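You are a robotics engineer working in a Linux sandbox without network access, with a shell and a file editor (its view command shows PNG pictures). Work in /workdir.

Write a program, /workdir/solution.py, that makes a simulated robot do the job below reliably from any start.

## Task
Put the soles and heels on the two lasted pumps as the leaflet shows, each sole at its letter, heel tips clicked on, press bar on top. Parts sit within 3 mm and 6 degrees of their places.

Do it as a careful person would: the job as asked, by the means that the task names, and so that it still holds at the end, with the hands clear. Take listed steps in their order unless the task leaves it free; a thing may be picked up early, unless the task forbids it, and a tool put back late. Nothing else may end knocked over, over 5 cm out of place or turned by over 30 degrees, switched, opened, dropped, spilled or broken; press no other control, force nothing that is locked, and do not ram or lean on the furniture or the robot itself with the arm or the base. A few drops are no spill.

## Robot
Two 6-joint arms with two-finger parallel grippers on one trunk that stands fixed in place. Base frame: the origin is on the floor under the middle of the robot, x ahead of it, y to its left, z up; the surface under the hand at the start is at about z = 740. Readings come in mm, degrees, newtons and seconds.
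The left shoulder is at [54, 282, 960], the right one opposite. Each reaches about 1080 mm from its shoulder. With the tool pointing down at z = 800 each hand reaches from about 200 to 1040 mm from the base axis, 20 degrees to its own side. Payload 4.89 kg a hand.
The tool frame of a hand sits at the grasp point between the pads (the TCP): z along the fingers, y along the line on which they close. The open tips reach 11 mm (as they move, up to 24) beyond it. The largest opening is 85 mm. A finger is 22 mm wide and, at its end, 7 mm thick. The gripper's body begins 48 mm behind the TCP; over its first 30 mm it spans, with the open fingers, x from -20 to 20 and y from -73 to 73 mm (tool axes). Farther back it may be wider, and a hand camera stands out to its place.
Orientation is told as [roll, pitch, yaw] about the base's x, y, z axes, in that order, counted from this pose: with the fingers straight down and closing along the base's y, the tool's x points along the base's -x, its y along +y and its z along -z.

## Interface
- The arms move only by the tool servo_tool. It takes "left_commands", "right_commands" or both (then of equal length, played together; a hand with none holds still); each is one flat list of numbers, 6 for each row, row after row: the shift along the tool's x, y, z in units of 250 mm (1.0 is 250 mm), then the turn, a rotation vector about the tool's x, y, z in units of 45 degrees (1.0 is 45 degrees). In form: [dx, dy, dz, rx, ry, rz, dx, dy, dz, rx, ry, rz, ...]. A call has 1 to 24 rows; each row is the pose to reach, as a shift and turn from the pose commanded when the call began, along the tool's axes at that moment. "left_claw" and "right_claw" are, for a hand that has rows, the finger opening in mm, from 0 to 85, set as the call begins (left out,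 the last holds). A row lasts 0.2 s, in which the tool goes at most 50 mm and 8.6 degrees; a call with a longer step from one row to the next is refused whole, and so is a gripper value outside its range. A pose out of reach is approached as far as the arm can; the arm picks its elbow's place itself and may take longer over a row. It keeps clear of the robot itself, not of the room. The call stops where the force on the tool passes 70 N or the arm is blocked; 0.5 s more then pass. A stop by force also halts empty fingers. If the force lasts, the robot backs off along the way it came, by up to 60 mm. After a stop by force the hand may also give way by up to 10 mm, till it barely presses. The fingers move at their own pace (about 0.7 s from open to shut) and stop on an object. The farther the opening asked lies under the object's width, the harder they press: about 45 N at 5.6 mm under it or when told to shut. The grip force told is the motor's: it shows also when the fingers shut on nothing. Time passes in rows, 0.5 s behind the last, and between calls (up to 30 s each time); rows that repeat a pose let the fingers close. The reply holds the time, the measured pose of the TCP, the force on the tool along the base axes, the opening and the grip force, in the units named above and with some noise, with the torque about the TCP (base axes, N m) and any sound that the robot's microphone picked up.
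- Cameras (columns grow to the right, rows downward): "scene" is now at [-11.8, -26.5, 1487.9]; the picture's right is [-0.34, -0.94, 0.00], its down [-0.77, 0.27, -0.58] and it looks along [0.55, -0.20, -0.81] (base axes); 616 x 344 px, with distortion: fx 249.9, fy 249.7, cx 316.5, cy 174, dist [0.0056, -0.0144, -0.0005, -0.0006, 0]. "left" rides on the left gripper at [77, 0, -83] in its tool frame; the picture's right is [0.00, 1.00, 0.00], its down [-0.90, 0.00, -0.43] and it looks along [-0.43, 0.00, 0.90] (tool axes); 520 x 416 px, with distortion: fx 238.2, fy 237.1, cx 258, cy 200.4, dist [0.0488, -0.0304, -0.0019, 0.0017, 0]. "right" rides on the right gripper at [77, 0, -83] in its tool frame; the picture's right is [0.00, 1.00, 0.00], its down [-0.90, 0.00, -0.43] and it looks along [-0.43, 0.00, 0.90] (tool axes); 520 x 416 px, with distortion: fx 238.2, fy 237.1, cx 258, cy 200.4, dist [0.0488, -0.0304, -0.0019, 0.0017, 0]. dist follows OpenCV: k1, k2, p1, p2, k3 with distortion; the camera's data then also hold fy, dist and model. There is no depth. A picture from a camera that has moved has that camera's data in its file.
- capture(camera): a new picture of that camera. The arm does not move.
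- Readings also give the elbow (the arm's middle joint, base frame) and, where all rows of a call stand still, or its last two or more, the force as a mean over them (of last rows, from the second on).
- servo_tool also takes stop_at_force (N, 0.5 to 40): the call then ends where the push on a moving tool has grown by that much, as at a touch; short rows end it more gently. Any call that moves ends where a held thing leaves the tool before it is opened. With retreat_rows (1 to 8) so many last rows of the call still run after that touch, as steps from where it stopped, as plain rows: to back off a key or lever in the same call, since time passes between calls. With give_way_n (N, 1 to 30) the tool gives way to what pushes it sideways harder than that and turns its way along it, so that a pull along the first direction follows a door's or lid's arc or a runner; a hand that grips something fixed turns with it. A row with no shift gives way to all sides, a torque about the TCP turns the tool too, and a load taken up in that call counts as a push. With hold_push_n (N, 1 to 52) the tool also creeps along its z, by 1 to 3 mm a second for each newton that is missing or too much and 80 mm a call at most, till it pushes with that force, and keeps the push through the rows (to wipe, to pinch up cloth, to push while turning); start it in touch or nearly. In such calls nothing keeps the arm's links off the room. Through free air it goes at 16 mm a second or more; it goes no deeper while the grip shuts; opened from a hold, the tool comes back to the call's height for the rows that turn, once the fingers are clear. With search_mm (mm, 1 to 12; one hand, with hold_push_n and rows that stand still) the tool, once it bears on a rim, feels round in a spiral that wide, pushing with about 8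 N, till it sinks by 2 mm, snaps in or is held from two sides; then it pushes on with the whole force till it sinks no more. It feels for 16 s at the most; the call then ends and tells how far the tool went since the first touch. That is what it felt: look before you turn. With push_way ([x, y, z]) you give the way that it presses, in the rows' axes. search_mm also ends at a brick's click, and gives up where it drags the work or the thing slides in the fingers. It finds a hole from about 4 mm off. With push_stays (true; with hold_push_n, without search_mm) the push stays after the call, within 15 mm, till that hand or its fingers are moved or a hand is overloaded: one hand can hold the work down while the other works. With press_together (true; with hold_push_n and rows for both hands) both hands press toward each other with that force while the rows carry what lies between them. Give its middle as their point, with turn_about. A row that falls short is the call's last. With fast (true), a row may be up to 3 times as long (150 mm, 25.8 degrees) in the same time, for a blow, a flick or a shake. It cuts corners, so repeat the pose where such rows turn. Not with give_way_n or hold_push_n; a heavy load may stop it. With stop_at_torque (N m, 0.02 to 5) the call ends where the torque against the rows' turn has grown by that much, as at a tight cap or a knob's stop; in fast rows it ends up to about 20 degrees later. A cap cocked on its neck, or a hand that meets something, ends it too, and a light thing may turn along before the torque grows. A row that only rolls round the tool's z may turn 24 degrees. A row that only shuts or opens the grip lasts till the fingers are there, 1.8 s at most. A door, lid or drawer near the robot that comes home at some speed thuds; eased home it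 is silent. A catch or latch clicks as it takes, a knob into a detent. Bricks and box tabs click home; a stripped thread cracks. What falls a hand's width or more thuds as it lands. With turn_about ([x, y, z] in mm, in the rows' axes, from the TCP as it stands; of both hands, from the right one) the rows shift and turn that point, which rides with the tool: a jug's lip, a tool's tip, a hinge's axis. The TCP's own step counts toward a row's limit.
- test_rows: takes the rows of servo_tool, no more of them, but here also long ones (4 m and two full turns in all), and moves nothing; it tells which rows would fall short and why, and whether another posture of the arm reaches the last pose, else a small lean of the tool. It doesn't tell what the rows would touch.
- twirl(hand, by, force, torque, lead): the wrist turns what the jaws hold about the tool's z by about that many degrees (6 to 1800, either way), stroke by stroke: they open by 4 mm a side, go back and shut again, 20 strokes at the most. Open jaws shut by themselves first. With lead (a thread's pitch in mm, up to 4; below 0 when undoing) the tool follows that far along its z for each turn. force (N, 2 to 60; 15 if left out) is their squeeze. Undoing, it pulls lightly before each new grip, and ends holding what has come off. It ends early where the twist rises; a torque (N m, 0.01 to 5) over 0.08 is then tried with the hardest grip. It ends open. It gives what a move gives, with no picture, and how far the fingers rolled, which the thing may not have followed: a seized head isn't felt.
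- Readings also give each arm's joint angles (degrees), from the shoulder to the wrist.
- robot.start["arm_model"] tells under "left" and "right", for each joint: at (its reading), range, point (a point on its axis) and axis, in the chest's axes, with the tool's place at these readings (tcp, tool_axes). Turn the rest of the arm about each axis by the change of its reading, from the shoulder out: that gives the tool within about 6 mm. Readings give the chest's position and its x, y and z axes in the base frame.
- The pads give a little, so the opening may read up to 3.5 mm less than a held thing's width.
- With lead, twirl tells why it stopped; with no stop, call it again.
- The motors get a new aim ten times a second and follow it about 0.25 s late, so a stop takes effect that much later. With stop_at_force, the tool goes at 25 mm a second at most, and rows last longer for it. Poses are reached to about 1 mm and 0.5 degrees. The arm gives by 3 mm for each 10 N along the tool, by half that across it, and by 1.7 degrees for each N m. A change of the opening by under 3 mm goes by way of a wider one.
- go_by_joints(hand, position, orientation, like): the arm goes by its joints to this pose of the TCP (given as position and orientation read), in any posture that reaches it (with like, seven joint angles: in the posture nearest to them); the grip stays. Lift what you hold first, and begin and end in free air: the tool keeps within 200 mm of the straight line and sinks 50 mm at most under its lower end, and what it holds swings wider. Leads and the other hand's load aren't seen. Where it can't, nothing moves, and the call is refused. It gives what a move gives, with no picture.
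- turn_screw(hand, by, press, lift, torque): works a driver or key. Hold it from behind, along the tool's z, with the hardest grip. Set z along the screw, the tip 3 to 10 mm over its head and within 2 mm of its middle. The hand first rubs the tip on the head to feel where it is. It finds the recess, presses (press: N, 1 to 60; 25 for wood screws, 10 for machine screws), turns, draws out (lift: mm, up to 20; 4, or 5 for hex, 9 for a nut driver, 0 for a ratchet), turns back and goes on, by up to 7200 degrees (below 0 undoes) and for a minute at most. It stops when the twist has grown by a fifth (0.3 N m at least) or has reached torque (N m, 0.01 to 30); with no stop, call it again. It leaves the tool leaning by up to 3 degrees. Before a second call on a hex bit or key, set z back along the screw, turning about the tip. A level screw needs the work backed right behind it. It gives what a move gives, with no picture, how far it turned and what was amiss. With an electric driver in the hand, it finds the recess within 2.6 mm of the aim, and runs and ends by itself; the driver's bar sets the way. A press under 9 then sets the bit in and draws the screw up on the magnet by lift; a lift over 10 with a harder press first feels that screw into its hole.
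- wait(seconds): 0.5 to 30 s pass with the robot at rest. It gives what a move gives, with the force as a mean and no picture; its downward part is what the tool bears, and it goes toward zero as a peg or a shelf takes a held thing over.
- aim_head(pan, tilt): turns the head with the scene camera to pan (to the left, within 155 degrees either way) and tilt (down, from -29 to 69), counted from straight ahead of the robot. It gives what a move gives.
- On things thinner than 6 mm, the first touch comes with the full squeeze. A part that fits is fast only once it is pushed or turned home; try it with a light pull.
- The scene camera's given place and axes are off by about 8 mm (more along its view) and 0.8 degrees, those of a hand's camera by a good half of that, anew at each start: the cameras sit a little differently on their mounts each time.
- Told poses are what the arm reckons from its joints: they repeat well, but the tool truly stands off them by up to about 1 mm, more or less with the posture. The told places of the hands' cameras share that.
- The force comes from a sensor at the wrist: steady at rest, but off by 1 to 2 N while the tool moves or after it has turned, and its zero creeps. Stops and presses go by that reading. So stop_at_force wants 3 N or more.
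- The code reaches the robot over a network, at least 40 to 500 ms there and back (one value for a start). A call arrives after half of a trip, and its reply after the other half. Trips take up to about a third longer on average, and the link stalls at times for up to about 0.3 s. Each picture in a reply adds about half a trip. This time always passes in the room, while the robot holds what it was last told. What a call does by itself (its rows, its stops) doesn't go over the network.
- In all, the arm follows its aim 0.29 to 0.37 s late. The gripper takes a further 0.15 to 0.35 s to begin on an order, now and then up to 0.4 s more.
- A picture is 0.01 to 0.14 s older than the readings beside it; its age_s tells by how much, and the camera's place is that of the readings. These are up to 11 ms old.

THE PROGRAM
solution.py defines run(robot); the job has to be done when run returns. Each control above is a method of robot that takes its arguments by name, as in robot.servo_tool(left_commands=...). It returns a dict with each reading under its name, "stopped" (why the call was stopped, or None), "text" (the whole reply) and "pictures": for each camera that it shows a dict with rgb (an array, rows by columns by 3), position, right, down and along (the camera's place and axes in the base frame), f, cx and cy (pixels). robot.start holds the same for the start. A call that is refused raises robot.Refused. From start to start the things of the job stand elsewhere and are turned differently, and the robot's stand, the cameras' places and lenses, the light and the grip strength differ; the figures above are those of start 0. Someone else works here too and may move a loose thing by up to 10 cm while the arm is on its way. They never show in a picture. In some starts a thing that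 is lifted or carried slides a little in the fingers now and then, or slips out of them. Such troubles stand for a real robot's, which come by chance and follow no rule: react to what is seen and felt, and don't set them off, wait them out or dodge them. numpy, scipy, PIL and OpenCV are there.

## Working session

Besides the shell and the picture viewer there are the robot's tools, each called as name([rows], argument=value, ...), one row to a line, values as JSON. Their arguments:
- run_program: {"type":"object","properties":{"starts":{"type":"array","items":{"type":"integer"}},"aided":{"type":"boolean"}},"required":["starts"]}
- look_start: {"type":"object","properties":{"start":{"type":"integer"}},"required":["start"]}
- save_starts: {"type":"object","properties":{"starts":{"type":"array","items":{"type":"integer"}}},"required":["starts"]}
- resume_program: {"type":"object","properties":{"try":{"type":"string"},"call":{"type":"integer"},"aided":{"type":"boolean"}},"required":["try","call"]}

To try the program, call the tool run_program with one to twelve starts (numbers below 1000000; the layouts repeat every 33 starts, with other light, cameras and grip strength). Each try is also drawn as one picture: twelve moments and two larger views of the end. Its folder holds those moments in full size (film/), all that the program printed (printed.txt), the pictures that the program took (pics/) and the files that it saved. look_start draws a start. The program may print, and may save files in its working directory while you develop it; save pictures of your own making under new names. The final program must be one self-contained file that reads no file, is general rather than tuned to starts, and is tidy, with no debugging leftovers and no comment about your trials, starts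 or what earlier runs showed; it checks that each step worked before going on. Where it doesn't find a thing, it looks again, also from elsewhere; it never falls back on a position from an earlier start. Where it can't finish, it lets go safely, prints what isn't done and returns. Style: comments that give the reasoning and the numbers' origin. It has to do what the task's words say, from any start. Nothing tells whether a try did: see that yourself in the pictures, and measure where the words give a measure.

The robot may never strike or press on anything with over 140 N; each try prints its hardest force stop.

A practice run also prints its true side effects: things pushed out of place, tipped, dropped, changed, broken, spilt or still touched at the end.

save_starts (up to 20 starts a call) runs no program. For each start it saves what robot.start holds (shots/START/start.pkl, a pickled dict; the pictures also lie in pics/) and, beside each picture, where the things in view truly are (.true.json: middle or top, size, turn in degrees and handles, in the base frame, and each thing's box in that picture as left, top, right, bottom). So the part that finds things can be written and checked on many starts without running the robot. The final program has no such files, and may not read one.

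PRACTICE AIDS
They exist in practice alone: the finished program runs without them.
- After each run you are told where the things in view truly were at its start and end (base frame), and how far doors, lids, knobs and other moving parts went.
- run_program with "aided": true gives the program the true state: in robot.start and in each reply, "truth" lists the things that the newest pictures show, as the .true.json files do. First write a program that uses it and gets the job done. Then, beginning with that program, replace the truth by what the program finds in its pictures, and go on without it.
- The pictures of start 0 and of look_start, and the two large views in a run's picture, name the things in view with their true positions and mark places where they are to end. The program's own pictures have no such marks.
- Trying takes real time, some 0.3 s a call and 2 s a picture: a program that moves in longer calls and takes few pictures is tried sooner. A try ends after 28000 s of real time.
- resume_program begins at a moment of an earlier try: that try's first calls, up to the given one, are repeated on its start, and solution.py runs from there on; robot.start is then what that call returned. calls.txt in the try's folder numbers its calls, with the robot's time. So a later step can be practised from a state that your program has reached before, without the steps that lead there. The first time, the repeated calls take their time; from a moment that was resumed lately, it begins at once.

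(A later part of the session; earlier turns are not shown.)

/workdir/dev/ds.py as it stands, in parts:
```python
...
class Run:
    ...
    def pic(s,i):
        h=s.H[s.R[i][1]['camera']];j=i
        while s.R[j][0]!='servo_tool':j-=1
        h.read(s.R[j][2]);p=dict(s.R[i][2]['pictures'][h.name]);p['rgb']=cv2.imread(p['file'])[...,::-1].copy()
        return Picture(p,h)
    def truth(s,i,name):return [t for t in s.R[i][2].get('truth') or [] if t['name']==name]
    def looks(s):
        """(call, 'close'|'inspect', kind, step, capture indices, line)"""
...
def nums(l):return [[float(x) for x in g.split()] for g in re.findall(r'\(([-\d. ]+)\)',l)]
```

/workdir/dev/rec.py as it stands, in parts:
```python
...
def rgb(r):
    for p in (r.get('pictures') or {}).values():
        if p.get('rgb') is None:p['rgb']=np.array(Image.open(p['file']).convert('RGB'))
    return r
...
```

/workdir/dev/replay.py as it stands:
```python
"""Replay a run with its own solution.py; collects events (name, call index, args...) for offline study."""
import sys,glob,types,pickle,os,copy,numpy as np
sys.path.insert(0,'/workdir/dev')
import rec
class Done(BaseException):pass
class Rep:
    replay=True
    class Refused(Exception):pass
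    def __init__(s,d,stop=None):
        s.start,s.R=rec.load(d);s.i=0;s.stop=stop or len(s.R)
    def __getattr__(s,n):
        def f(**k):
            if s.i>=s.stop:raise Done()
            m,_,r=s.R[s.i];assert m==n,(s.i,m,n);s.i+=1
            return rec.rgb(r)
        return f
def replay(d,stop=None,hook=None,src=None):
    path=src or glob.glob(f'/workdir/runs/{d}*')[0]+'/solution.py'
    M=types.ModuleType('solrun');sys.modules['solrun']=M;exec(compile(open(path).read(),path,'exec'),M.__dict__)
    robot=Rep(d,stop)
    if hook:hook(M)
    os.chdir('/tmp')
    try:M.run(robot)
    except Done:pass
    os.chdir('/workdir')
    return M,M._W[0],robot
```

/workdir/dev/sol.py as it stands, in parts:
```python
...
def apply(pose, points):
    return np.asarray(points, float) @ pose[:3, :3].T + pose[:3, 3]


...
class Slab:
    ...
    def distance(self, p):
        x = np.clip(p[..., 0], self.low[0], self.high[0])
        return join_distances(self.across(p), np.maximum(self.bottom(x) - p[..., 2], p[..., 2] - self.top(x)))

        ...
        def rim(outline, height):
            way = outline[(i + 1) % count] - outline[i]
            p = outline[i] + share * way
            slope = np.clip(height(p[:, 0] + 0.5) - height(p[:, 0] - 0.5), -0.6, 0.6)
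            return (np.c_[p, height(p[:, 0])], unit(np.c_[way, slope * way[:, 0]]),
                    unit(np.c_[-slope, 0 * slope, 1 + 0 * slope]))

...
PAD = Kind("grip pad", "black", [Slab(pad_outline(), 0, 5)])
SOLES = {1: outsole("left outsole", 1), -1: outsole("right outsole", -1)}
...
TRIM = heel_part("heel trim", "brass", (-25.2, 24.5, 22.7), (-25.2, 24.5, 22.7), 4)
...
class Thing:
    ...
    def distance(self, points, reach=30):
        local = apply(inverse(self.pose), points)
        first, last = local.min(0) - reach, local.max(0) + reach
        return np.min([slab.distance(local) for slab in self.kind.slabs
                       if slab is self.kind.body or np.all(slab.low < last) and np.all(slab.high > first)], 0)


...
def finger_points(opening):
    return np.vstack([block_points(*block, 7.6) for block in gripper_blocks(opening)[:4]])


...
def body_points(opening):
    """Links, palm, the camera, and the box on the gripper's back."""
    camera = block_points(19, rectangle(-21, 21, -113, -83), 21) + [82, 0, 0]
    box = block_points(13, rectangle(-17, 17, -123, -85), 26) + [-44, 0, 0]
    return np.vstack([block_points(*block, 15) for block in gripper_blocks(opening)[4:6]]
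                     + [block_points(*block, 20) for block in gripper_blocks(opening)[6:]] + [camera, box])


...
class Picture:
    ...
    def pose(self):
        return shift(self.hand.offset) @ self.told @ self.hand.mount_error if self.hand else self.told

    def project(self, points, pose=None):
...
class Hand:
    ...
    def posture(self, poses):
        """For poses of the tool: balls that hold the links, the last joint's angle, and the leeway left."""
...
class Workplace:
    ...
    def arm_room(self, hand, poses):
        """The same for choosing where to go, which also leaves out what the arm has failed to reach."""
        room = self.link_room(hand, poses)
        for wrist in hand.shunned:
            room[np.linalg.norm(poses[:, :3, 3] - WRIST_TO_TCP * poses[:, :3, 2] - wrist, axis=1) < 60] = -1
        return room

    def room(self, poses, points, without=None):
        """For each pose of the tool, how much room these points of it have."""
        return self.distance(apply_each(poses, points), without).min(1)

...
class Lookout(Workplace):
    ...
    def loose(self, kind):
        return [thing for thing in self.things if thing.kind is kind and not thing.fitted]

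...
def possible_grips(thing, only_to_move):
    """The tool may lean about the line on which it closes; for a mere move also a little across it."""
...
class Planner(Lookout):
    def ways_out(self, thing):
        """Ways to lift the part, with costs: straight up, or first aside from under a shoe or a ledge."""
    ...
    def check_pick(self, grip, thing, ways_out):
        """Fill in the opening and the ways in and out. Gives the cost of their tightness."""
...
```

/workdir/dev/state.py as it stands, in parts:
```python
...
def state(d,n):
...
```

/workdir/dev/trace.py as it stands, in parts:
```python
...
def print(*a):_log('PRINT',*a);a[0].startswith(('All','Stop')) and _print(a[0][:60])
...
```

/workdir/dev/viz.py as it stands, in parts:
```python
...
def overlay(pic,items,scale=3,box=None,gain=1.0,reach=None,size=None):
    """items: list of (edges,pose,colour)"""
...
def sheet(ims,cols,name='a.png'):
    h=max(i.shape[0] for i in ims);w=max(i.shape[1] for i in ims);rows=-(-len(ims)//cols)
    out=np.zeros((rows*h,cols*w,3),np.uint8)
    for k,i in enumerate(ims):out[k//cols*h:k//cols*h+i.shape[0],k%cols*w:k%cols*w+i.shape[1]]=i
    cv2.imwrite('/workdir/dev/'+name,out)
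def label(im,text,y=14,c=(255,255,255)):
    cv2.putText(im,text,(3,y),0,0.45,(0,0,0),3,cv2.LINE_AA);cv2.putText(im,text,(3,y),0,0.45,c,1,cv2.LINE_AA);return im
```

```bash
cd /workdir && cat dev/state.py dev/x8.py dev/trace.py dev/lg.sh; ls runs/022_start137 runs/022_start137/film; ls runs/022_start137/pics | tail -8
```

```text
"""state(run, call): the Workplace of a run at that call, rebuilt with the current sources (cached)."""
from replay import *
def state(d,n):
    fn=f'/workdir/dev/st_{d}_{n}.pkl'
    if not os.path.exists(fn):
        def hook(M):
            M._print=lambda *a:None
            if hasattr(M,'_lower'):M.Cobbler.lower=M._lower
        M,W,rb=replay(d,n,hook)
        th=[(t.kind.name,t.pose,t.fitted,t.kind.guises.index(t.guise),(t.kind.body.outline,t.kind.body.high[2]) if t.kind.name=='clutter' else [s for s,b in M.BOARDS.items() if b is t.kind]) for t in W.things]
        pickle.dump((W.jig_pose,th,[(h.mount_error,h.offset,h.greens,h.pose,h.opening,h.grip and (h.grip.kind.name,h.grip.tool,h.grip.width,h.grip.goal)) for h in W.hands]),open(fn,'wb'))
    import sol
    jig,th,H=pickle.load(open(fn,'rb'));W=sol.Cobbler(Rep(d));W.jig_pose=jig
    K={k.name:k for k in [*sol.STOCK,sol.PLATE]}
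    for name,pose,fitted,g,x in th:
        k=sol.Kind('clutter',None,[sol.Slab(x[0],0,x[1])],spacing=20) if name=='clutter' else sol.BOARDS[x[0]] if name=='parts board' else K[name].guises[g]
        t=sol.Thing(k,pose);t.fitted=fitted;W.things.append(t)
    for h,v in zip(W.hands,H):
        h.mount_error,h.offset,h.greens,h.pose,h.opening,g=v
        if g:h.grip=sol.Grip(K[g[0]],g[1],g[2],5,0);h.grip.goal=g[3];h.grip.hand=h
    return W
import sys;sys.path.insert(0,'dev')
from state import *
import sol,time
from sol import *
W=state('020_start110',572)
t=W.loose(LIFT)[0]
t0=time.time();g=W.best_grip(t,limit=40);print(time.time()-t0)
if g:
    T=t.pose@g.tool;print(g.cost,g.hand.name,T.round(2),g.width,g.opening,g.way_in,g.way_out,g.bite)
    print(len(W.route(g.hand,shift(g.way_in)@T)))

# ---- dev wrapper: log and record ----
import pickle as _pk, time as _tm, traceback as _tb
_LOG=[];_REC=[]
def _f(v,n=1):return '('+' '.join(f'{x:.{n}f}' for x in np.ravel(v))+')'
def _p(T):return _f(T[:3,3])+_f(rotation_vector(T))
def _t(t):return f'{t.kind.name} {t.merit:.2f}{_f(t.centre,0)}h{heading_of(t.pose):.0f} t{angle(t.pose[:3,2],UP):.0f}' if t else 'None'
def _log(*a):_LOG.append(f'{len(_REC)} '+' '.join(str(x) for x in a))
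_print=print
def print(*a):_log('PRINT',*a);a[0].startswith(('All','Stop')) and _print(a[0][:60])
def _g(g):
    if not g:return 'None'
    return f"{g.hand.name[0]} c{g.cost:.1f} tip{_f(apply(g.tool,[0,0,finger_reach(g.width)]))} z{_f(g.tool[:3,2],2)} x{_f(g.tool[:3,0],1)} w{g.width:.0f}/{g.opening:.0f} drop {g.drop} out{_f(g.way_out[1],0)}"
def _wrap(cls,name,after=None,before=None):
    f=getattr(cls,name,None)
    if f is None:return
    def g(*a,**k):
        try:m=before(*a,**k) if before else None
        except Exception as e:m=None;_log('PRINT wrap: ',name,repr(e))
        r=f(*a,**k)
        try:after and after(r,m,*a,**k)
        except Exception as e:_log('PRINT wrap: ',name,repr(e))
        return r
    setattr(cls,name,g)
_W=[]
def _tr(k,T):
    c=apply(T,k.centre+([0,0,12.5] if k is BAR else 0));ts=[t for t in (_REC[-1][2].get('truth') or []) if t['name']==k.name]
    if not ts:return ''
    t=min(ts,key=lambda t:np.linalg.norm(t['centre']-c))
    if np.linalg.norm(t['centre']-c)>60:return ''
    return 'true'+_f(t['centre']-c)+'y%.0f t%s'%((t['yaw']+(0 if k is BAR else 90)-heading_of(T)+180)%360-180,t.get('tilt'))
def _play(r,m,h,poses,**o):
    claw=o.pop(h.name+'_claw',None)
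    if not(o or r or (claw is not None and len(poses)==1 and claw<85)):return
    W=_W[0];x=''
    if h.grip and h.grip.goal is not None:g=h.grip;x='part'+_p(inverse(g.goal)@h.pose@inverse(g.tool))
    _log('   play',h.name[0],len(poses),'claw %.0f'%claw if claw is not None else '',*[f'{k[:9]}={v}' for k,v in o.items() if k!='push_way'],'STOP '+r[:60] if r else '','off'+_f(h.pose[:3,3]-poses[-1][:3,3]),'F'+_f(h.force),'w',h.opening,x,*[f'{k}={v}' for k,v in h.reply.items() if 'sound' in k or 'heard' in k])
_wrap(Hand,'play',_play)
_wrap(Cobbler,'__init__',lambda r,m,W,*a:_W.insert(0,W))
_wrap(Cobbler,'find_jig',lambda r,m,W:_log('jig',_p(W.jig_pose),*[_p(h.mount_error)+_f(h.offset) for h in W.hands]))
_wrap(Cobbler,'survey',lambda r,m,W:_log('survey',' | '.join(_t(t) for t in W.things if not t.fitted and t.kind.name!='clutter')))
_wrap(Cobbler,'look_around',lambda r,m,W,*a,**k:_log('around',' | '.join(_t(t) for t in W.things if t not in m)),lambda W,*a,**k:list(W.things))
_wrap(Cobbler,'do',None,lambda W,s:_log('STEP',s.name,round(_tm.process_time())))
_wrap(Cobbler,'look_closely',lambda r,m,W,h,t,**k:None if t.fitted else _log(' close',h.name[0],_t(r),_tr(r.kind,r.pose) if r else ''))
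_wrap(Cobbler,'pick',None,lambda W,t,g:_log(' pick',_g(g)))
_wrap(Cobbler,'free_spot',lambda r,m,*a:_log(' spot',_p(r)))
_fit=fit;_last=[0,0]
def fit(*a,**k):
    r=_fit(*a,**k);_last[0]=max(_last[0],r[1]);_last[1]+=1;return r
def _s0(W,g,*a):_last[:]=[0,0];return g.tool
_wrap(Cobbler,"sight",lambda r,m,W,g,*a:_log('  sight %.2f/%d'%tuple(_last),_p(m@inverse(g.tool)),'SLID' if r else '',_tr(g.kind,g.hand.pose@inverse(g.tool))),_s0)
_wrap(Cobbler,'inspect',lambda r,m,W,s,*a:_log(' inspect',_p(shift(-s.kind.centre)@inverse(s.goal)@s.thing.pose@shift(s.kind.centre)),round(s.thing.merit,2),_tr(s.kind,s.goal)))
_wrap(Cobbler,'gauge',lambda r,m,W,s:_log(' gauge %.2f'%r,_tr(s.kind,s.goal)))
_wrap(Cobbler,'touch',lambda r,m,W,s,*a:_log('   play touch %.2f'%r))
_wrap(Hand,'rise',lambda r,m,h,d,*a:d<3 and _log('   play rise %.2f %.2f'%(d,h.pose[2,3]-m),_f(h.force)),lambda h,*a:h.pose[2,3])
for _n in('square_up','press','lay_down','rake'):_wrap(Cobbler,_n,None,lambda W,*a,_n=_n:_log(' '+_n.upper()))
class _Spy:
    def __init__(s,r):s._r=r
    def __getattr__(s,n):
        f=getattr(s._r,n)
        if n in('start','Refused'):return f
        def g(**k):
            r=f(**k);c=dict(r)
            if c.get('pictures'):c['pictures']={a:dict(b,rgb=None) for a,b in c['pictures'].items()}
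            _REC.append((n,k,c));return r
        return g
_run=run
def run(robot):
    try:_run(_Spy(robot))
    except Exception:
        _LOG.append(_tb.format_exc());_print("CRASH",_tb.format_exc()[-300:])
    finally:
        open('log.txt','w').write('\n'.join(_LOG)+'\n')
        if 'replay' not in type(robot).__dict__:_pk.dump((robot.start,_REC),open('rec.pkl','wb'))
#!/bin/bash
# lg.sh run from to : log lines by call number
awk -v a=$2 -v b=$3 '$1>=a && $1<=b' /workdir/runs/$1/log.txt | sed 's/stopped in row \([0-9]*\) ([a-z]* hand): the force on the tool changed*/r\1/; s/  */ /g' | cut -c1-${4:-170}
runs/022_start137:
calls.txt
film
film.png
log.txt
pics
printed.txt
rec.pkl
solution.py

runs/022_start137/film:
00_0s.png
01_45s.png
02_73s.png
03_135s.png
04_171s.png
05_241s.png
06_303s.png
07_422s.png
08_521s.png
09_719s.png
10_844s.png
11_979s.png
551_right.json
551_right.png
553_right.json
553_right.png
555_right.json
555_right.png
557_right.json
557_right.png
```

```bash
cd /workdir && grep -n "pad" runs/022_start149/printed.txt | cut -c1-200 | head -60
```

```text
(no output)
```

```bash
cd /workdir && dev/lg.sh 022_start149 300 395 230
```

```text
300 play r 4 hold_push=5 off(0.0 0.0 0.0) F(-2.3 -0.6 5.5) w 0.0 
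301 play touch 0.46
301 gauge -0.06 true(-1.2 0.5 1.6)y0 t0
301 STEP grip pad on pump R 63
306 close r grip pad 0.95(731 -543 756)h-3 t2 true(0.0 0.5 -0.4)y-0 t0
306 pick r c3.6 tip(0.0 0.0 0.6) z(0.00 0.00 -1.00) x(-0.0 -1.0 0.0) w46/62 drop 3.0 out(0 0 8)
307 play r 1 claw 62 off(0.0 0.0 -0.3) F(1.9 1.7 0.2) w 62.4 
310 play r 10 stop_at_f=6 off(0.1 -0.1 -0.0) F(-0.3 0.3 0.0) w 62.4 
311 play r 5 stop_at_f=6 off(-0.3 0.3 -0.1) F(-0.1 -0.3 0.0) w 62.4 
312 play r 1 claw 36 off(0.0 0.0 0.1) F(0.0 -0.1 0.0) w 45.9 
314 play r 10 STOP stopped in row 5 (right hand): the held thing left the tool; off(-41.0 -150.4 -47.3) F(1.7 -3.3 -3.6) w 36.5 part(-40.1 -151.1 -15.4)(-1.3 -0.4 -2.3)
314 PRINT grip pad on pump R: the right hand did not get there: stopped in row 5 (right hand): the held thing left the tool; the commanded pose is now the measured one
315 play r 1 claw 36 off(-1.0 0.4 4.1) F(0.1 -0.7 -0.8) w 36.5 
323 around grip pad 0.95(729 -450 747)h-27 t2 | heel lift 0.93(780 -448 750)h-171 t10
327 close r grip pad 0.94(730 -450 748)h-27 t2 true(0.5 0.1 0.4)y-1 t0
327 pick r c8.2 tip(-10.0 -0.2 1.5) z(0.00 0.00 -1.00) x(-1.0 0.0 0.0) w40/56 drop 2.0 out(0 0 8)
328 play r 1 claw 56 off(0.0 -0.1 0.0) F(-0.8 1.6 2.0) w 56.4 
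331 play r 10 stop_at_f=6 off(0.1 0.6 -0.2) F(0.0 0.1 0.0) w 56.4 
332 play r 5 stop_at_f=6 off(-0.3 -0.5 0.2) F(0.1 -0.8 0.3) w 56.4 
333 play r 1 claw 30 off(0.0 -0.1 0.4) F(0.0 -0.6 1.3) w 40.8 
334 play r 7 STOP stopped in row 7 (right hand): the held thing left the tool; off(0.9 0.9 -0.5) F(0.0 -0.4 -0.3) w 30.5 part(-18.5 -166.8 -77.6)(2.2 0.6 -27.0)
334 PRINT grip pad on pump R: the grip pad slipped out
335 play r 1 claw 30 off(0.0 0.0 0.0) F(0.1 -0.2 0.0) w 30.5 
343 around grip pad 0.91(742 -413 746)h16 t15 | heel lift 0.91(780 -448 750)h-171 t10
347 close r grip pad 0.92(743 -413 747)h16 t13 true(0.5 1.1 0.3)y-179 t165
347 pick r c6.1 tip(0.0 8.3 4.4) z(0.00 0.34 -0.94) x(-0.0 -0.9 -0.3) w46/62 drop 3.0 out(0 0 8)
348 play r 1 claw 62 off(0.0 0.1 0.0) F(-0.8 -3.0 -0.8) w 62.4 
352 play r 10 stop_at_f=6 off(0.1 -0.2 -0.7) F(0.0 0.3 0.4) w 62.4 
353 play r 5 stop_at_f=6 off(0.3 0.1 0.2) F(0.3 0.0 -0.6) w 62.4 
354 play r 1 claw 36 off(0.0 0.0 -0.1) F(0.3 0.1 -0.3) w 45.9 
358 sight 0.76/7 (-0.2 -0.1 1.3)(-2.3 1.9 0.6) true(0.7 1.0 -0.2)y180 t177
360 sight 0.88/7 (0.1 -0.0 -0.1)(-0.2 -0.3 0.0) true(0.0 0.8 0.1)y179 t179
362 play r 5 stop_at_f=5 off(0.7 0.1 2.1) F(-1.1 0.5 2.9) w 45.9 part(0.8 0.2 4.1)(0.2 -0.2 -0.1)
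363 play r 1 claw 54 off(-0.3 0.2 -2.3) F(-1.9 0.1 -0.6) w 54.3 part(0.5 0.4 1.8)(0.2 -0.2 -0.1)
369 inspect (0.2 1.4 -0.6)(-0.0 -0.1 0.3) 0.85 true(1.4 1.9 1.6)y-180 t180
370 play r 1 claw 0 off(0.0 0.1 -0.2) F(0.8 2.4 3.0) w 0.0 
372 play r 7 stop_at_f=6 off(0.2 -0.3 0.4) F(0.1 0.1 0.4) w 0.0 
373 play r 7 stop_at_f=5 STOP r7 off(-0.3 -0.3 2.4) F(0.2 -0.4 0.2) w 0.0 
374 play r 4 hold_push=5 off(0.0 0.0 -0.1) F(-0.9 -0.3 5.5) w 0.0 
375 play touch 0.25
377 play r 7 stop_at_f=6 off(0.2 -0.2 0.6) F(0.0 -0.2 0.2) w 0.0 
378 play r 7 stop_at_f=5 off(0.2 -0.1 2.4) F(-0.9 0.0 4.4) w 0.0 
379 play r 4 hold_push=5 off(0.0 -0.1 0.0) F(-0.7 0.1 4.6) w 0.0 
380 play touch 0.39
380 gauge 0.14 true(1.4 0.9 1.6)y179 t180
380 STEP heel block on pump L 72
385 close r heel block 0.88(308 86 748)h74 t0 true(-0.5 -0.1 -0.1)y0 t0
385 pick r c0.0 tip(8.0 0.0 1.5) z(0.00 0.00 -1.00) x(-1.0 0.0 0.0) w51/67 drop 0.0 out(0 0 8)
386 play r 1 claw 67 off(-0.1 0.0 -0.1) F(1.0 0.3 -0.8) w 67.2 
389 play r 10 stop_at_f=6 off(0.1 -0.0 0.2) F(-0.7 -0.9 0.6) w 67.2 
390 play r 6 stop_at_f=6 off(0.3 0.1 -0.2) F(0.0 0.0 0.2) w 67.2 
391 play r 1 claw 41 off(-0.1 0.0 0.1) F(0.2 -0.1 0.2) w 41.3 
392 play r 1 claw 67 off(0.1 0.0 0.0) F(0.1 -0.2 0.0) w 67.2 
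393 PRINT heel block on pump L: the fingers did not close on the heel block as they should
```

```bash
cd /workdir && dev/lg.sh 022_start137 450 472 230; grep survey runs/022_start137/log.txt | cut -c1-900;  dev/lg.sh 022_start148 200 220 230; grep survey runs/022_start148/log.txt | cut -c1-900; grep -n "^46[0-2]\|^ *46[0-2]" runs/022_start137/calls.txt | cut -c1-200;  grep -n "^ *2\(09\|1[01]\)" runs/022_start148/calls.txt | cut -c1-200
```

```text
450 play r 5 stop_at_f=8 off(0.7 0.1 -0.5) F(0.0 -0.3 -0.3) w 45.6 part(1.2 0.5 2.5)(0.1 -0.2 -0.2)
451 play r 5 stop_at_f=5 off(-0.5 0.1 2.2) F(-0.1 0.7 4.1) w 45.6 part(0.7 0.6 -0.9)(-0.0 -0.3 -0.2)
452 play r 1 claw 54 off(0.0 0.0 0.1) F(0.0 0.7 0.0) w 54.0 part(0.7 0.6 -0.7)(-0.0 -0.2 -0.2)
458 inspect (0.5 0.3 -0.4)(-0.2 0.1 -0.2) 0.89 true(0.2 0.7 0.0)y-0 t0
458 STEP heel trim on pump R 75
462 close r heel trim 0.93(685 -703 755)h13 t0 true(0.5 -0.1 0.6)y-0 t0
462 RAKE
462 PRINT heel trim on pump R: the fingers can't get at the heel trim
466 close r heel trim 0.91(684 -703 756)h13 t1 true(0.6 0.2 0.4)y-0 t0
466 RAKE
466 PRINT heel trim on pump R: the fingers can't get at the heel trim
470 close r heel trim 0.92(684 -703 755)h13 t0 true(0.5 0.1 0.9)y-0 t0
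470 RAKE
470 PRINT heel trim on pump R: the fingers can't get at the heel trim
53 survey jig plate 1.00(662 -320 744)h0 t0 | parts board 0.53(736 -31 743)h2 t0 | parts board 0.39(707 -613 743)h-167 t0 | steel shank 0.98(510 -49 753)h-27 t18 | heel lift 0.98(674 -19 752)h69 t0 | heel block 0.96(768 -710 753)h151 t1 | grip pad 0.96(864 -24 755)h1 t1 | grip pad 0.95(833 -588 756)h13 t4 | heel lift 0.95(467 -615 746)h163 t0 | heel tip 0.95(848 -665 754)h13 t12 | steel shank 0.95(527 -712 752)h168 t21 | heel block 0.94(414 56 747)h-79 t0 | heel trim 0.94(692 49 756)h2 t0 | heel trim 0.93(685 -703 756)h14 t1 | cork filler 0.88(786 -26 756)h2 t1 | cork filler 0.87(757 -606 755)h13 t0 | press bar 0.85(393 -353 745)h135 t0 | heel tip 0.84(860 54 760)h2 t11 | right outsole 0.81(689 -543 774)h13 t0 | left outsole 0.79(737 -105 774)h2 t1
200 play r 4 hold_push=5 off(0.0 0.1 0.0) F(0.5 -0.1 4.7) w 0.0 
201 play touch -0.51
203 play r 7 stop_at_f=6 off(-0.0 0.2 -0.1) F(0.4 0.0 0.5) w 0.0 
204 play r 6 stop_at_f=5 off(0.1 -0.4 1.0) F(0.2 -0.1 0.7) w 0.0 
205 play r 4 hold_push=5 off(0.0 0.0 -0.2) F(-0.7 0.1 4.3) w 0.0 
206 play touch -1.22
206 gauge -0.71 true(-0.5 0.5 -0.5)y-1 t0
206 STEP left outsole on pump L 47
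211 close r left outsole 0.84(741 -168 756)h19 t13 true(-0.0 0.3 -0.5)y-0 t14
211 RAKE
211 PRINT left outsole on pump L: the fingers can't get at the left outsole
215 close r left outsole 0.85(741 -168 756)h19 t13 true(-0.1 0.4 -0.6)y-0 t14
215 RAKE
215 PRINT left outsole on pump L: the fingers can't get at the left outsole
219 close r left outsole 0.84(741 -168 756)h19 t14 true(-0.1 0.2 -0.5)y-0 t14
219 RAKE
219 PRINT left outsole on pump L: the fingers can't get at the left outsole
53 survey jig plate 1.00(662 -320 744)h-0 t0 | parts board 0.65(695 -19 743)h-13 t0 | parts board 0.43(711 -614 742)h-8 t0 | grip pad 0.98(821 -44 756)h-13 t1 | heel lift 0.97(434 -64 746)h76 t0 | steel shank 0.95(514 -625 754)h-28 t15 | steel shank 0.95(700 26 758)h-15 t21 | heel tip 0.95(836 33 756)h-12 t7 | heel block 0.94(354 -725 748)h-107 t1 | heel block 0.93(461 74 748)h-36 t0 | press bar 0.93(413 -328 745)h74 t0 | grip pad 0.92(838 -636 754)h-8 t5 | heel trim 0.91(672 70 756)h-13 t3 | heel trim 0.91(658 -690 755)h-8 t1 | cork filler 0.89(761 -625 755)h-8 t1 | heel lift 0.88(760 -732 752)h-94 t0 | right outsole 0.87(720 -541 774)h-8 t0 | cork filler 0.85(745 -26 756)h-13 t1 | heel tip 0.83(826 -710 763)h-6 t13 | left outsole 0.79(742 -168 756)h19 t14
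460:460 901.2 s capture
461:461 904.2 s servo_tool
462:462 904.3 s capture
209:209 414.8 s capture
210:210 417.1 s servo_tool
211:211 417.3 s capture
```

```bash
cd /workdir && cat dev/ds.py dev/viz.py; ls runs/022_start149/pics | grep png | awk -F_ '$1>=280 && $1<=385' | tr '\n' ' '
```

```text
"""Run(d): pictures and logged looks of a recorded run, with the current sources"""
import sys,re,os,pickle,glob;sys.path.insert(0,'/workdir/dev')
import rec,sol
from viz import *
np.set_printoptions(precision=2,suppress=True,linewidth=170)
K={k.name:k for k in STOCK};_J=Jig();sol.Jig=lambda:_J
class Run:
    def __init__(s,d):
        s.d=d;s.start,s.R=rec.load(d);s.W=W=Cobbler(s);s.log=open(f'/workdir/runs/{d}/log.txt').read().split('\n')
        s.H={h.name:h for h in W.hands};fn=f'/workdir/runs/{d}/cal.pkl'
        n=int(next(l for l in s.log if ' jig ' in l).split()[0])
        if not os.path.exists(fn):
            W.jig_pose=spot_jig(Picture(s.start['pictures']['scene']),W.jig,shift(600,0,835),560,8)[0]
            for h in W.hands:
                pose,_=calibrate(h,[s.pic(i) for i in s.captures(0,n) if s.R[i][1]['camera']==h.name],W.jig,W.jig_pose)
                if h is W.right:W.jig_pose=pose
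                h.correct(apply(W.jig_pose,W.jig.centre)-apply(pose,W.jig.centre))
            for i in s.captures(n,n+28):s.pic(i)
            pickle.dump((W.jig_pose,[(h.mount_error,h.offset,h.greens) for h in W.hands]),open(fn,'wb'))
        W.jig_pose,C=pickle.load(open(fn,'rb'))
        for h,c in zip(W.hands,C):h.mount_error,h.offset,h.greens=c
    def captures(s,a,b):return [i for i in range(a,min(b,len(s.R))) if s.R[i][0]=='capture']
    def pic(s,i):
        h=s.H[s.R[i][1]['camera']];j=i
        while s.R[j][0]!='servo_tool':j-=1
        h.read(s.R[j][2]);p=dict(s.R[i][2]['pictures'][h.name]);p['rgb']=cv2.imread(p['file'])[...,::-1].copy()
        return Picture(p,h)
    def truth(s,i,name):return [t for t in s.R[i][2].get('truth') or [] if t['name']==name]
    def looks(s):
        """(call, 'close'|'inspect', kind, step, capture indices, line)"""
        steps={x.name:x for x in leaflet()};prev=0
        for l in s.log:
            w=l.split()
            if len(w)<2 or not w[0].isdigit():continue
            n=int(w[0])
            if w[1]=='STEP':st=steps[' '.join(w[2:-1])]
            if w[1]=='inspect':yield n,'inspect',st.kind,st,s.captures(prev,n),l
            if w[1]=='close' and w[3]!='None':yield n,'close',K[w[3]+' '+w[4]],st,s.captures(prev,n),l
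            prev=n
def runs(*prefixes):
    for p in prefixes:
        for d in sorted(glob.glob(f'/workdir/runs/{p}*/log.txt')):yield Run(d.split('/')[-2])
def nums(l):return [[float(x) for x in g.split()] for g in re.findall(r'\(([-\d. ]+)\)',l)]
import cv2,numpy as np
from sol import *
def overlay(pic,items,scale=3,box=None,gain=1.0,reach=None,size=None):
    """items: list of (edges,pose,colour)"""
    pts=[(pic.project(apply(T,e[:,0])),c) for e,T,c in items]
    if box is None:
        a=np.vstack([p for p,_ in pts]);box=np.r_[a.min(0)-12,a.max(0)+12]
    box=np.array(box,float)
    if size:
        c=(box[:2]+box[2:])/2;scale=min(size[0]/(box[2]-box[0]),size[1]/(box[3]-box[1]));box=np.r_[c-np.array(size)/scale/2,c+np.array(size)/scale/2]
    M=np.array([[scale,0,-box[0]*scale],[0,scale,-box[1]*scale]])
    im=cv2.warpAffine(np.ascontiguousarray(pic.rgb[...,::-1]),M,size or (int((box[2]-box[0])*scale),int((box[3]-box[1])*scale)),flags=cv2.INTER_CUBIC)
    im=np.clip(im*float(gain),0,255).astype(np.uint8)
    for (e,T,c),(p,_) in zip(items,pts):
        if reach:
            f=pic.find_edges(e,T,reach);p=pic.project(apply(T,f[0]))
        for q in (p-box[:2])*scale:
            if np.abs(q).max()<5000:cv2.circle(im,(int(q[0]*16),int(q[1]*16)),14,c,-1,cv2.LINE_AA,4)
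    return im
def sheet(ims,cols,name='a.png'):
    h=max(i.shape[0] for i in ims);w=max(i.shape[1] for i in ims);rows=-(-len(ims)//cols)
    out=np.zeros((rows*h,cols*w,3),np.uint8)
    for k,i in enumerate(ims):out[k//cols*h:k//cols*h+i.shape[0],k%cols*w:k%cols*w+i.shape[1]]=i
    cv2.imwrite('/workdir/dev/'+name,out)
def label(im,text,y=14,c=(255,255,255)):
    cv2.putText(im,text,(3,y),0,0.45,(0,0,0),3,cv2.LINE_AA);cv2.putText(im,text,(3,y),0,0.45,c,1,cv2.LINE_AA);return im
286_right.png 288_right.png 291_right.png 299_right.png 301_right.png 304_left.png 307_left.png 311_left.png 318_left.png 320_left.png 328_right.png 330_right.png 345_right.png 347_right.png 350_right.png 361_right.png 363_right.png 365_right.png 367_right.png 369_right.png 372_right.png 382_right.png 384_right.png 
```

```bash
cd /workdir && cat > dev/z1.py <<'E'
import sys;sys.path.insert(0,'dev')
from ds import *
R=Run('022_start149');ims=[]
for n,what,kind,st,caps,l in R.looks():
    if kind is PAD:
        for i in caps[:2]:
            p=R.pic(i);ts=R.truth(i,'grip pad')
            c=np.array(nums(l)[0]) if what=='close' else apply(R.W.jig_pose@st.places[0],PAD.centre)
            im=overlay(p,[(PAD.rim[:0],np.eye(4),(0,0,0))],box=np.r_[p.project(c)-45,p.project(c)+45],size=(300,300),gain=2.2)
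            ims.append(label(im,f'{n} {what}'))
sheet(ims,4)
E
OMP_NUM_THREADS=1 timeout 300 python3 dev/z1.py
```

```text
(no output)
```

View /workdir/dev/a.png

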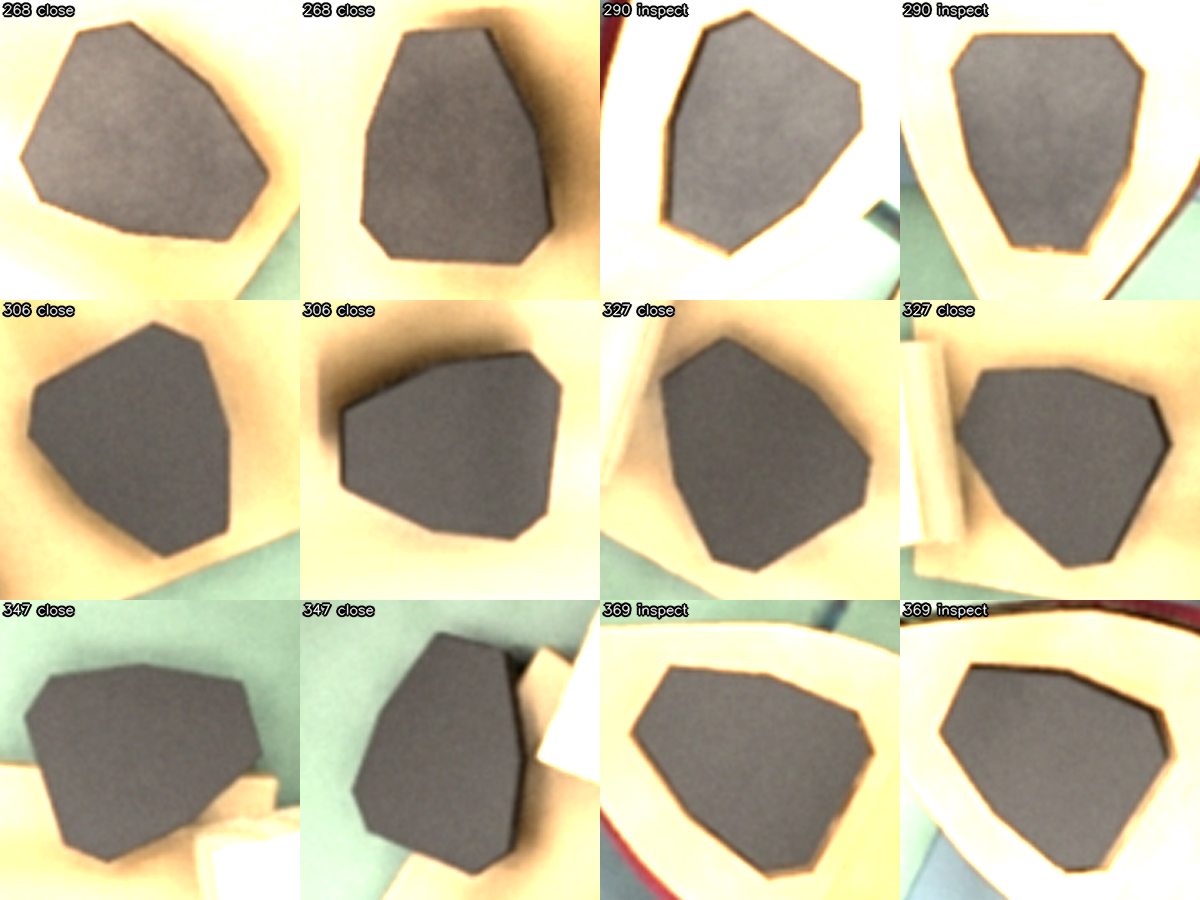

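```bash
cd /workdir && cat > dev/z1.py <<'E'
import sys;sys.path.insert(0,'dev')
from ds import *
ims=[]
for d,n0 in(('022_start137',462),('022_start148',211)):
  R=Run(d)
  for n,what,kind,st,caps,l in R.looks():
    if n==n0:
        for i in caps[:2]:
            ims.append(label(np.ascontiguousarray(R.pic(i).rgb[...,::-1]),f'{d} {n}'))
sheet(ims,2)
E
OMP_NUM_THREADS=1 timeout 300 python3 dev/z1.py
cat > dev/z2.py <<'E'
import sys;sys.path.insert(0,'dev')
from state import *
state(sys.argv[1],int(sys.argv[2]))
E
(OMP_NUM_THREADS=1 timeout 500 python3 dev/z2.py 022_start137 462 &  OMP_NUM_THREADS=1 timeout 500 python3 dev/z2.py 022_start148 211; wait) 2>&1 | tail -5; ls dev/st_*
```

```text
dev/st_020_start110_572.pkl
dev/st_022_start137_462.pkl
dev/st_022_start148_211.pkl
```

View /workdir/dev/a.png

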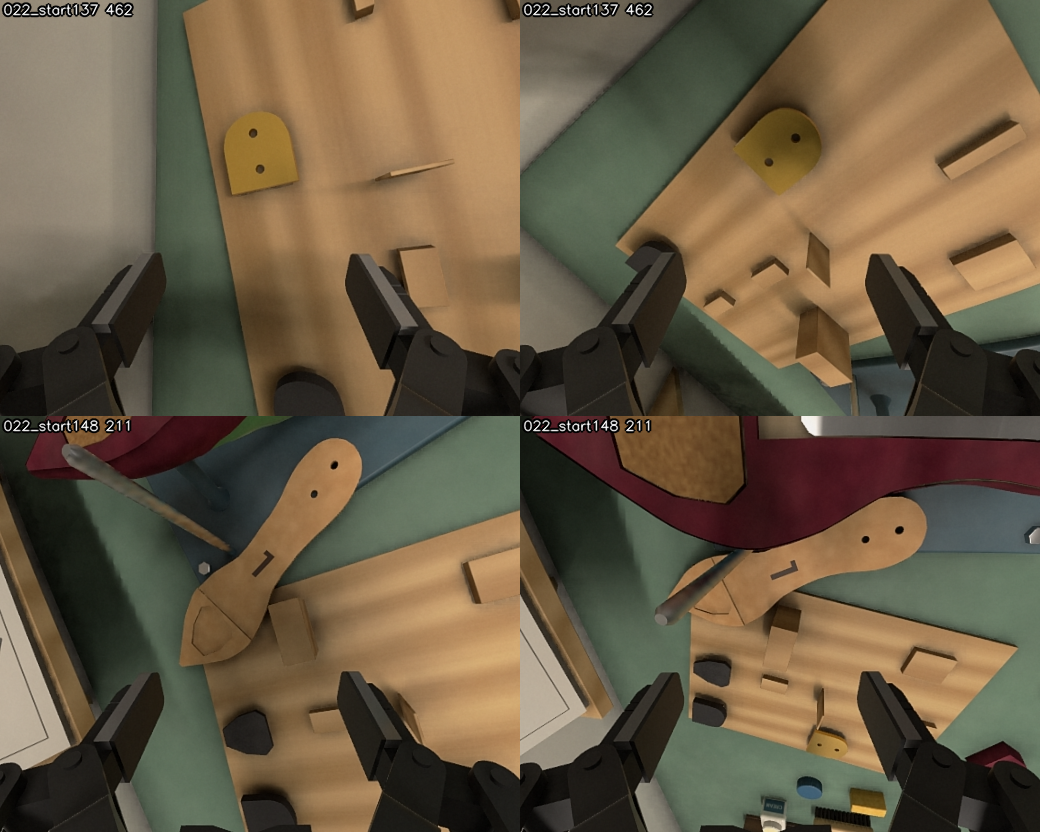

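```bash
cd /workdir && cat > dev/why.py <<'E'
"""why(W, thing): per-filter survival of the move-only grips"""
import sys;sys.path.insert(0,'dev')
from state import *
import sol,time
from sol import *
np.set_printoptions(precision=1,suppress=True,linewidth=170)
def why(W,t,top=6):
    grips=possible_grips(t,True);ways=W.ways_out(t)
    print(t.kind.name,t.centre,'grips',len(grips),'ways',len(ways),[(round(c,1),w[1]) for c,w in ways[:3]])
    poses=t.pose@np.array([g.tool for g in grips])
    body=np.array([W.room(p[None],body_points(g.width)[::3],t)[0] for p,g in zip(poses,grips)])
    fing=np.array([W.room(p[None],finger_points(g.width+6),t)[0] for p,g in zip(poses,grips)])
    for h in W.hands:
        arm=W.arm_room(h,poses)
        ok=(arm>0)&(body>3)&(fing>0.3)
        print(h.name,'arm',(arm>0).sum(),'body',(body>3).sum(),'fing',(fing>.3).sum(),'b&f',((body>3)&(fing>.3)).sum(),'all',ok.sum())
        sc=np.minimum(np.minimum(arm/3,body-3),(fing-.3)*2)
        for i in np.argsort(-sc)[:top]:
            g=copy.copy(grips[i]);g.hand=h
            balls,roll,lee=h.posture(poses[i]);b=W.distance(balls,reach=90)-h.BALL_RADII-10
            print('  c%.1f w%.0f bite%.1f'%(g.cost,g.width,g.bite),'z',poses[i][:3,2]*10,'y',poses[i][:3,1]*10,'arm %.0f body %.1f fing %.1f'%(arm[i],body[i],fing[i]),'lee %.0f'%lee,b.round(),'pick %.1f'%W.check_pick(g,t,ways) if ways else '')
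if __name__=='__main__':
    W=state('022_start137',462);print([(t.kind.name,t.low,t.high) for t in W.things if t.kind.name=='clutter' and t.centre[1]<-400]);why(W,W.loose(TRIM)[0])
    W=state('022_start148',211);print([(t.kind.name,t.low,t.high) for t in W.things if t.kind.name=='clutter' and abs(t.centre[1]+150)<150]);why(W,W.loose(SOLES[1])[0])
E
OMP_NUM_THREADS=1 timeout 500 python3 dev/why.py
```

```text
[]
heel trim [ 684.5 -702.9  755.4] grips 9360 ways 0 []
right arm 2802 body 1628 fing 484 b&f 139 all 54
  c4.6 w50 bite4.4 z [ 1.4 -1.5 -9.8] y [9.7 2.3 1. ] arm 15 body 4.7 fing 2.1 lee 171 [145. 100.  15. 119.  63.  70.  59.] 
  c6.7 w50 bite3.3 z [ 1.4 -1.5 -9.8] y [9.7 2.3 1. ] arm 15 body 4.7 fing 2.1 lee 171 [145. 100.  15. 119.  63.  70.  59.] 
  c8.6 w50 bite2.4 z [ 1.4 -1.5 -9.8] y [9.7 2.3 1. ] arm 15 body 4.7 fing 2.1 lee 171 [146. 100.  15. 119.  63.  70.  59.] 
  c4.7 w50 bite5.5 z [ 1.4 -1.5 -9.8] y [9.7 2.3 1. ] arm 15 body 4.7 fing 1.1 lee 171 [145. 100.  15. 119.  63.  70.  59.] 
  c5.5 w50 bite5.5 z [ 1.7 -3.2 -9.3] y [9.7 2.3 1. ] arm 45 body 4.5 fing 1.1 lee 145 [153. 119.  45. 153. 102.  99.  80.] 
  c5.4 w50 bite4.4 z [ 1.7 -3.2 -9.3] y [9.7 2.3 1. ] arm 45 body 4.5 fing 2.1 lee 145 [153. 119.  45. 153. 102.  99.  80.] 
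left arm 0 body 1628 fing 484 b&f 139 all 0
  c18.4 w56 bite2.4 z [ 4.1 -7.8 -4.8] y [-8.  -5.6  2.3] arm -207 body 1.0 fing -6.5 lee -207 [ 72.  48. -86. -30.  22.  53.  26.] 
  c18.4 w56 bite2.4 z [ 4.1 -7.8 -4.8] y [ 8.   5.6 -2.3] arm -207 body -17.8 fing -6.5 lee -207 [ 72.  48. -86. -30.  22.  53.  26.] 
  c17.0 w56 bite2.4 z [ 4.6 -7.4 -4.9] y [-8.1 -5.7  1.1] arm -207 body 6.1 fing -3.5 lee -207 [ 74.  51. -75. -19.  33.  55.  30.] 
  c17.0 w56 bite2.4 z [ 4.6 -7.4 -4.9] y [ 8.1  5.7 -1.1] arm -207 body -14.8 fing -3.5 lee -207 [ 74.  51. -75. -19.  33.  55.  30.] 
  c16.6 w56 bite3.3 z [ 4.1 -7.8 -4.8] y [-8.  -5.6  2.3] arm -207 body 1.0 fing -6.5 lee -207 [ 71.  48. -86. -30.  21.  52.  25.] 
  c16.6 w56 bite3.3 z [ 4.1 -7.8 -4.8] y [ 8.   5.6 -2.3] arm -207 body -18.7 fing -6.5 lee -207 [ 71.  48. -86. -30.  21.  52.  25.] 
[]
left outsole [ 741.  -168.3  755.5] grips 4910 ways 6 [(np.float64(9.4), array([-18.8,  -7.8,  18. ])), (np.float64(9.4), array([-18.8,  -7.8,   8. ])), (np.float64(12.7), array([-20.4,   0. ,   8. ]))]
right arm 482 body 162 fing 972 b&f 24 all 0
  c12.4 w73 bite2.4 z [ 1.8 -1.7 -9.7] y [-3.7  9.  -2.2] arm 20 body 3.0 fing 0.3 lee 139 [383. 315.  49.  80.  75.  39.  20.] pick inf
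  c11.7 w73 bite2.4 z [ 0.2 -2.3 -9.7] y [-3.7  9.  -2.2] arm 3 body 1.9 fing -0.0 lee 120 [388. 305. 100. 129.  41.  30.   3.] pick inf
  c11.6 w73 bite2.4 z [ 3.   0.  -9.5] y [-3.5  9.3 -1.1] arm -4 body 4.3 fing 9.8 lee 168 [364. 316.  46.  71. 101.  16.  -4.] pick inf
  c9.6 w73 bite3.3 z [ 3.   0.  -9.5] y [-3.5  9.3 -1.1] arm -5 body 3.4 fing 8.9 lee 168 [364. 316.  45.  70. 100.  15.  -5.] pick inf
  c9.2 w73 bite3.5 z [ 3.   0.  -9.5] y [-3.5  9.3 -1.1] arm -5 body 3.2 fing 8.7 lee 168 [364. 316.  45.  70. 100.  15.  -5.] pick inf
  c7.4 w73 bite4.4 z [ 3.   0.  -9.5] y [-3.5  9.3 -1.1] arm -5 body 2.3 fing 7.8 lee 168 [364. 315.  44.  69. 100.  15.  -5.] pick inf
left arm 932 body 162 fing 972 b&f 24 all 0
  c12.4 w73 bite2.4 z [ 1.8 -1.7 -9.7] y [-3.7  9.  -2.2] arm 20 body 3.0 fing 0.3 lee 48 [305. 258. 144. 143.  75.  39.  20.] pick inf
  c11.7 w73 bite2.4 z [ 0.2 -2.3 -9.7] y [-3.7  9.  -2.2] arm 3 body 1.9 fing -0.0 lee 28 [283. 253. 140. 121.  41.  30.   3.] pick inf
  c11.6 w73 bite2.4 z [ 3.   0.  -9.5] y [-3.5  9.3 -1.1] arm -4 body 4.3 fing 9.8 lee 42 [297. 255. 132. 162. 101.  16.  -4.] pick inf
  c9.6 w73 bite3.3 z [ 3.   0.  -9.5] y [-3.5  9.3 -1.1] arm -5 body 3.4 fing 8.9 lee 42 [297. 254. 132. 162. 100.  15.  -5.] pick inf
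  c9.2 w73 bite3.5 z [ 3.   0.  -9.5] y [-3.5  9.3 -1.1] arm -5 body 3.2 fing 8.7 lee 42 [297. 254. 131. 162. 100.  15.  -5.] pick inf
  c7.4 w73 bite4.4 z [ 3.   0.  -9.5] y [-3.5  9.3 -1.1] arm -5 body 2.3 fing 7.8 lee 42 [297. 253. 131. 162. 100.  15.  -5.] pick inf
```

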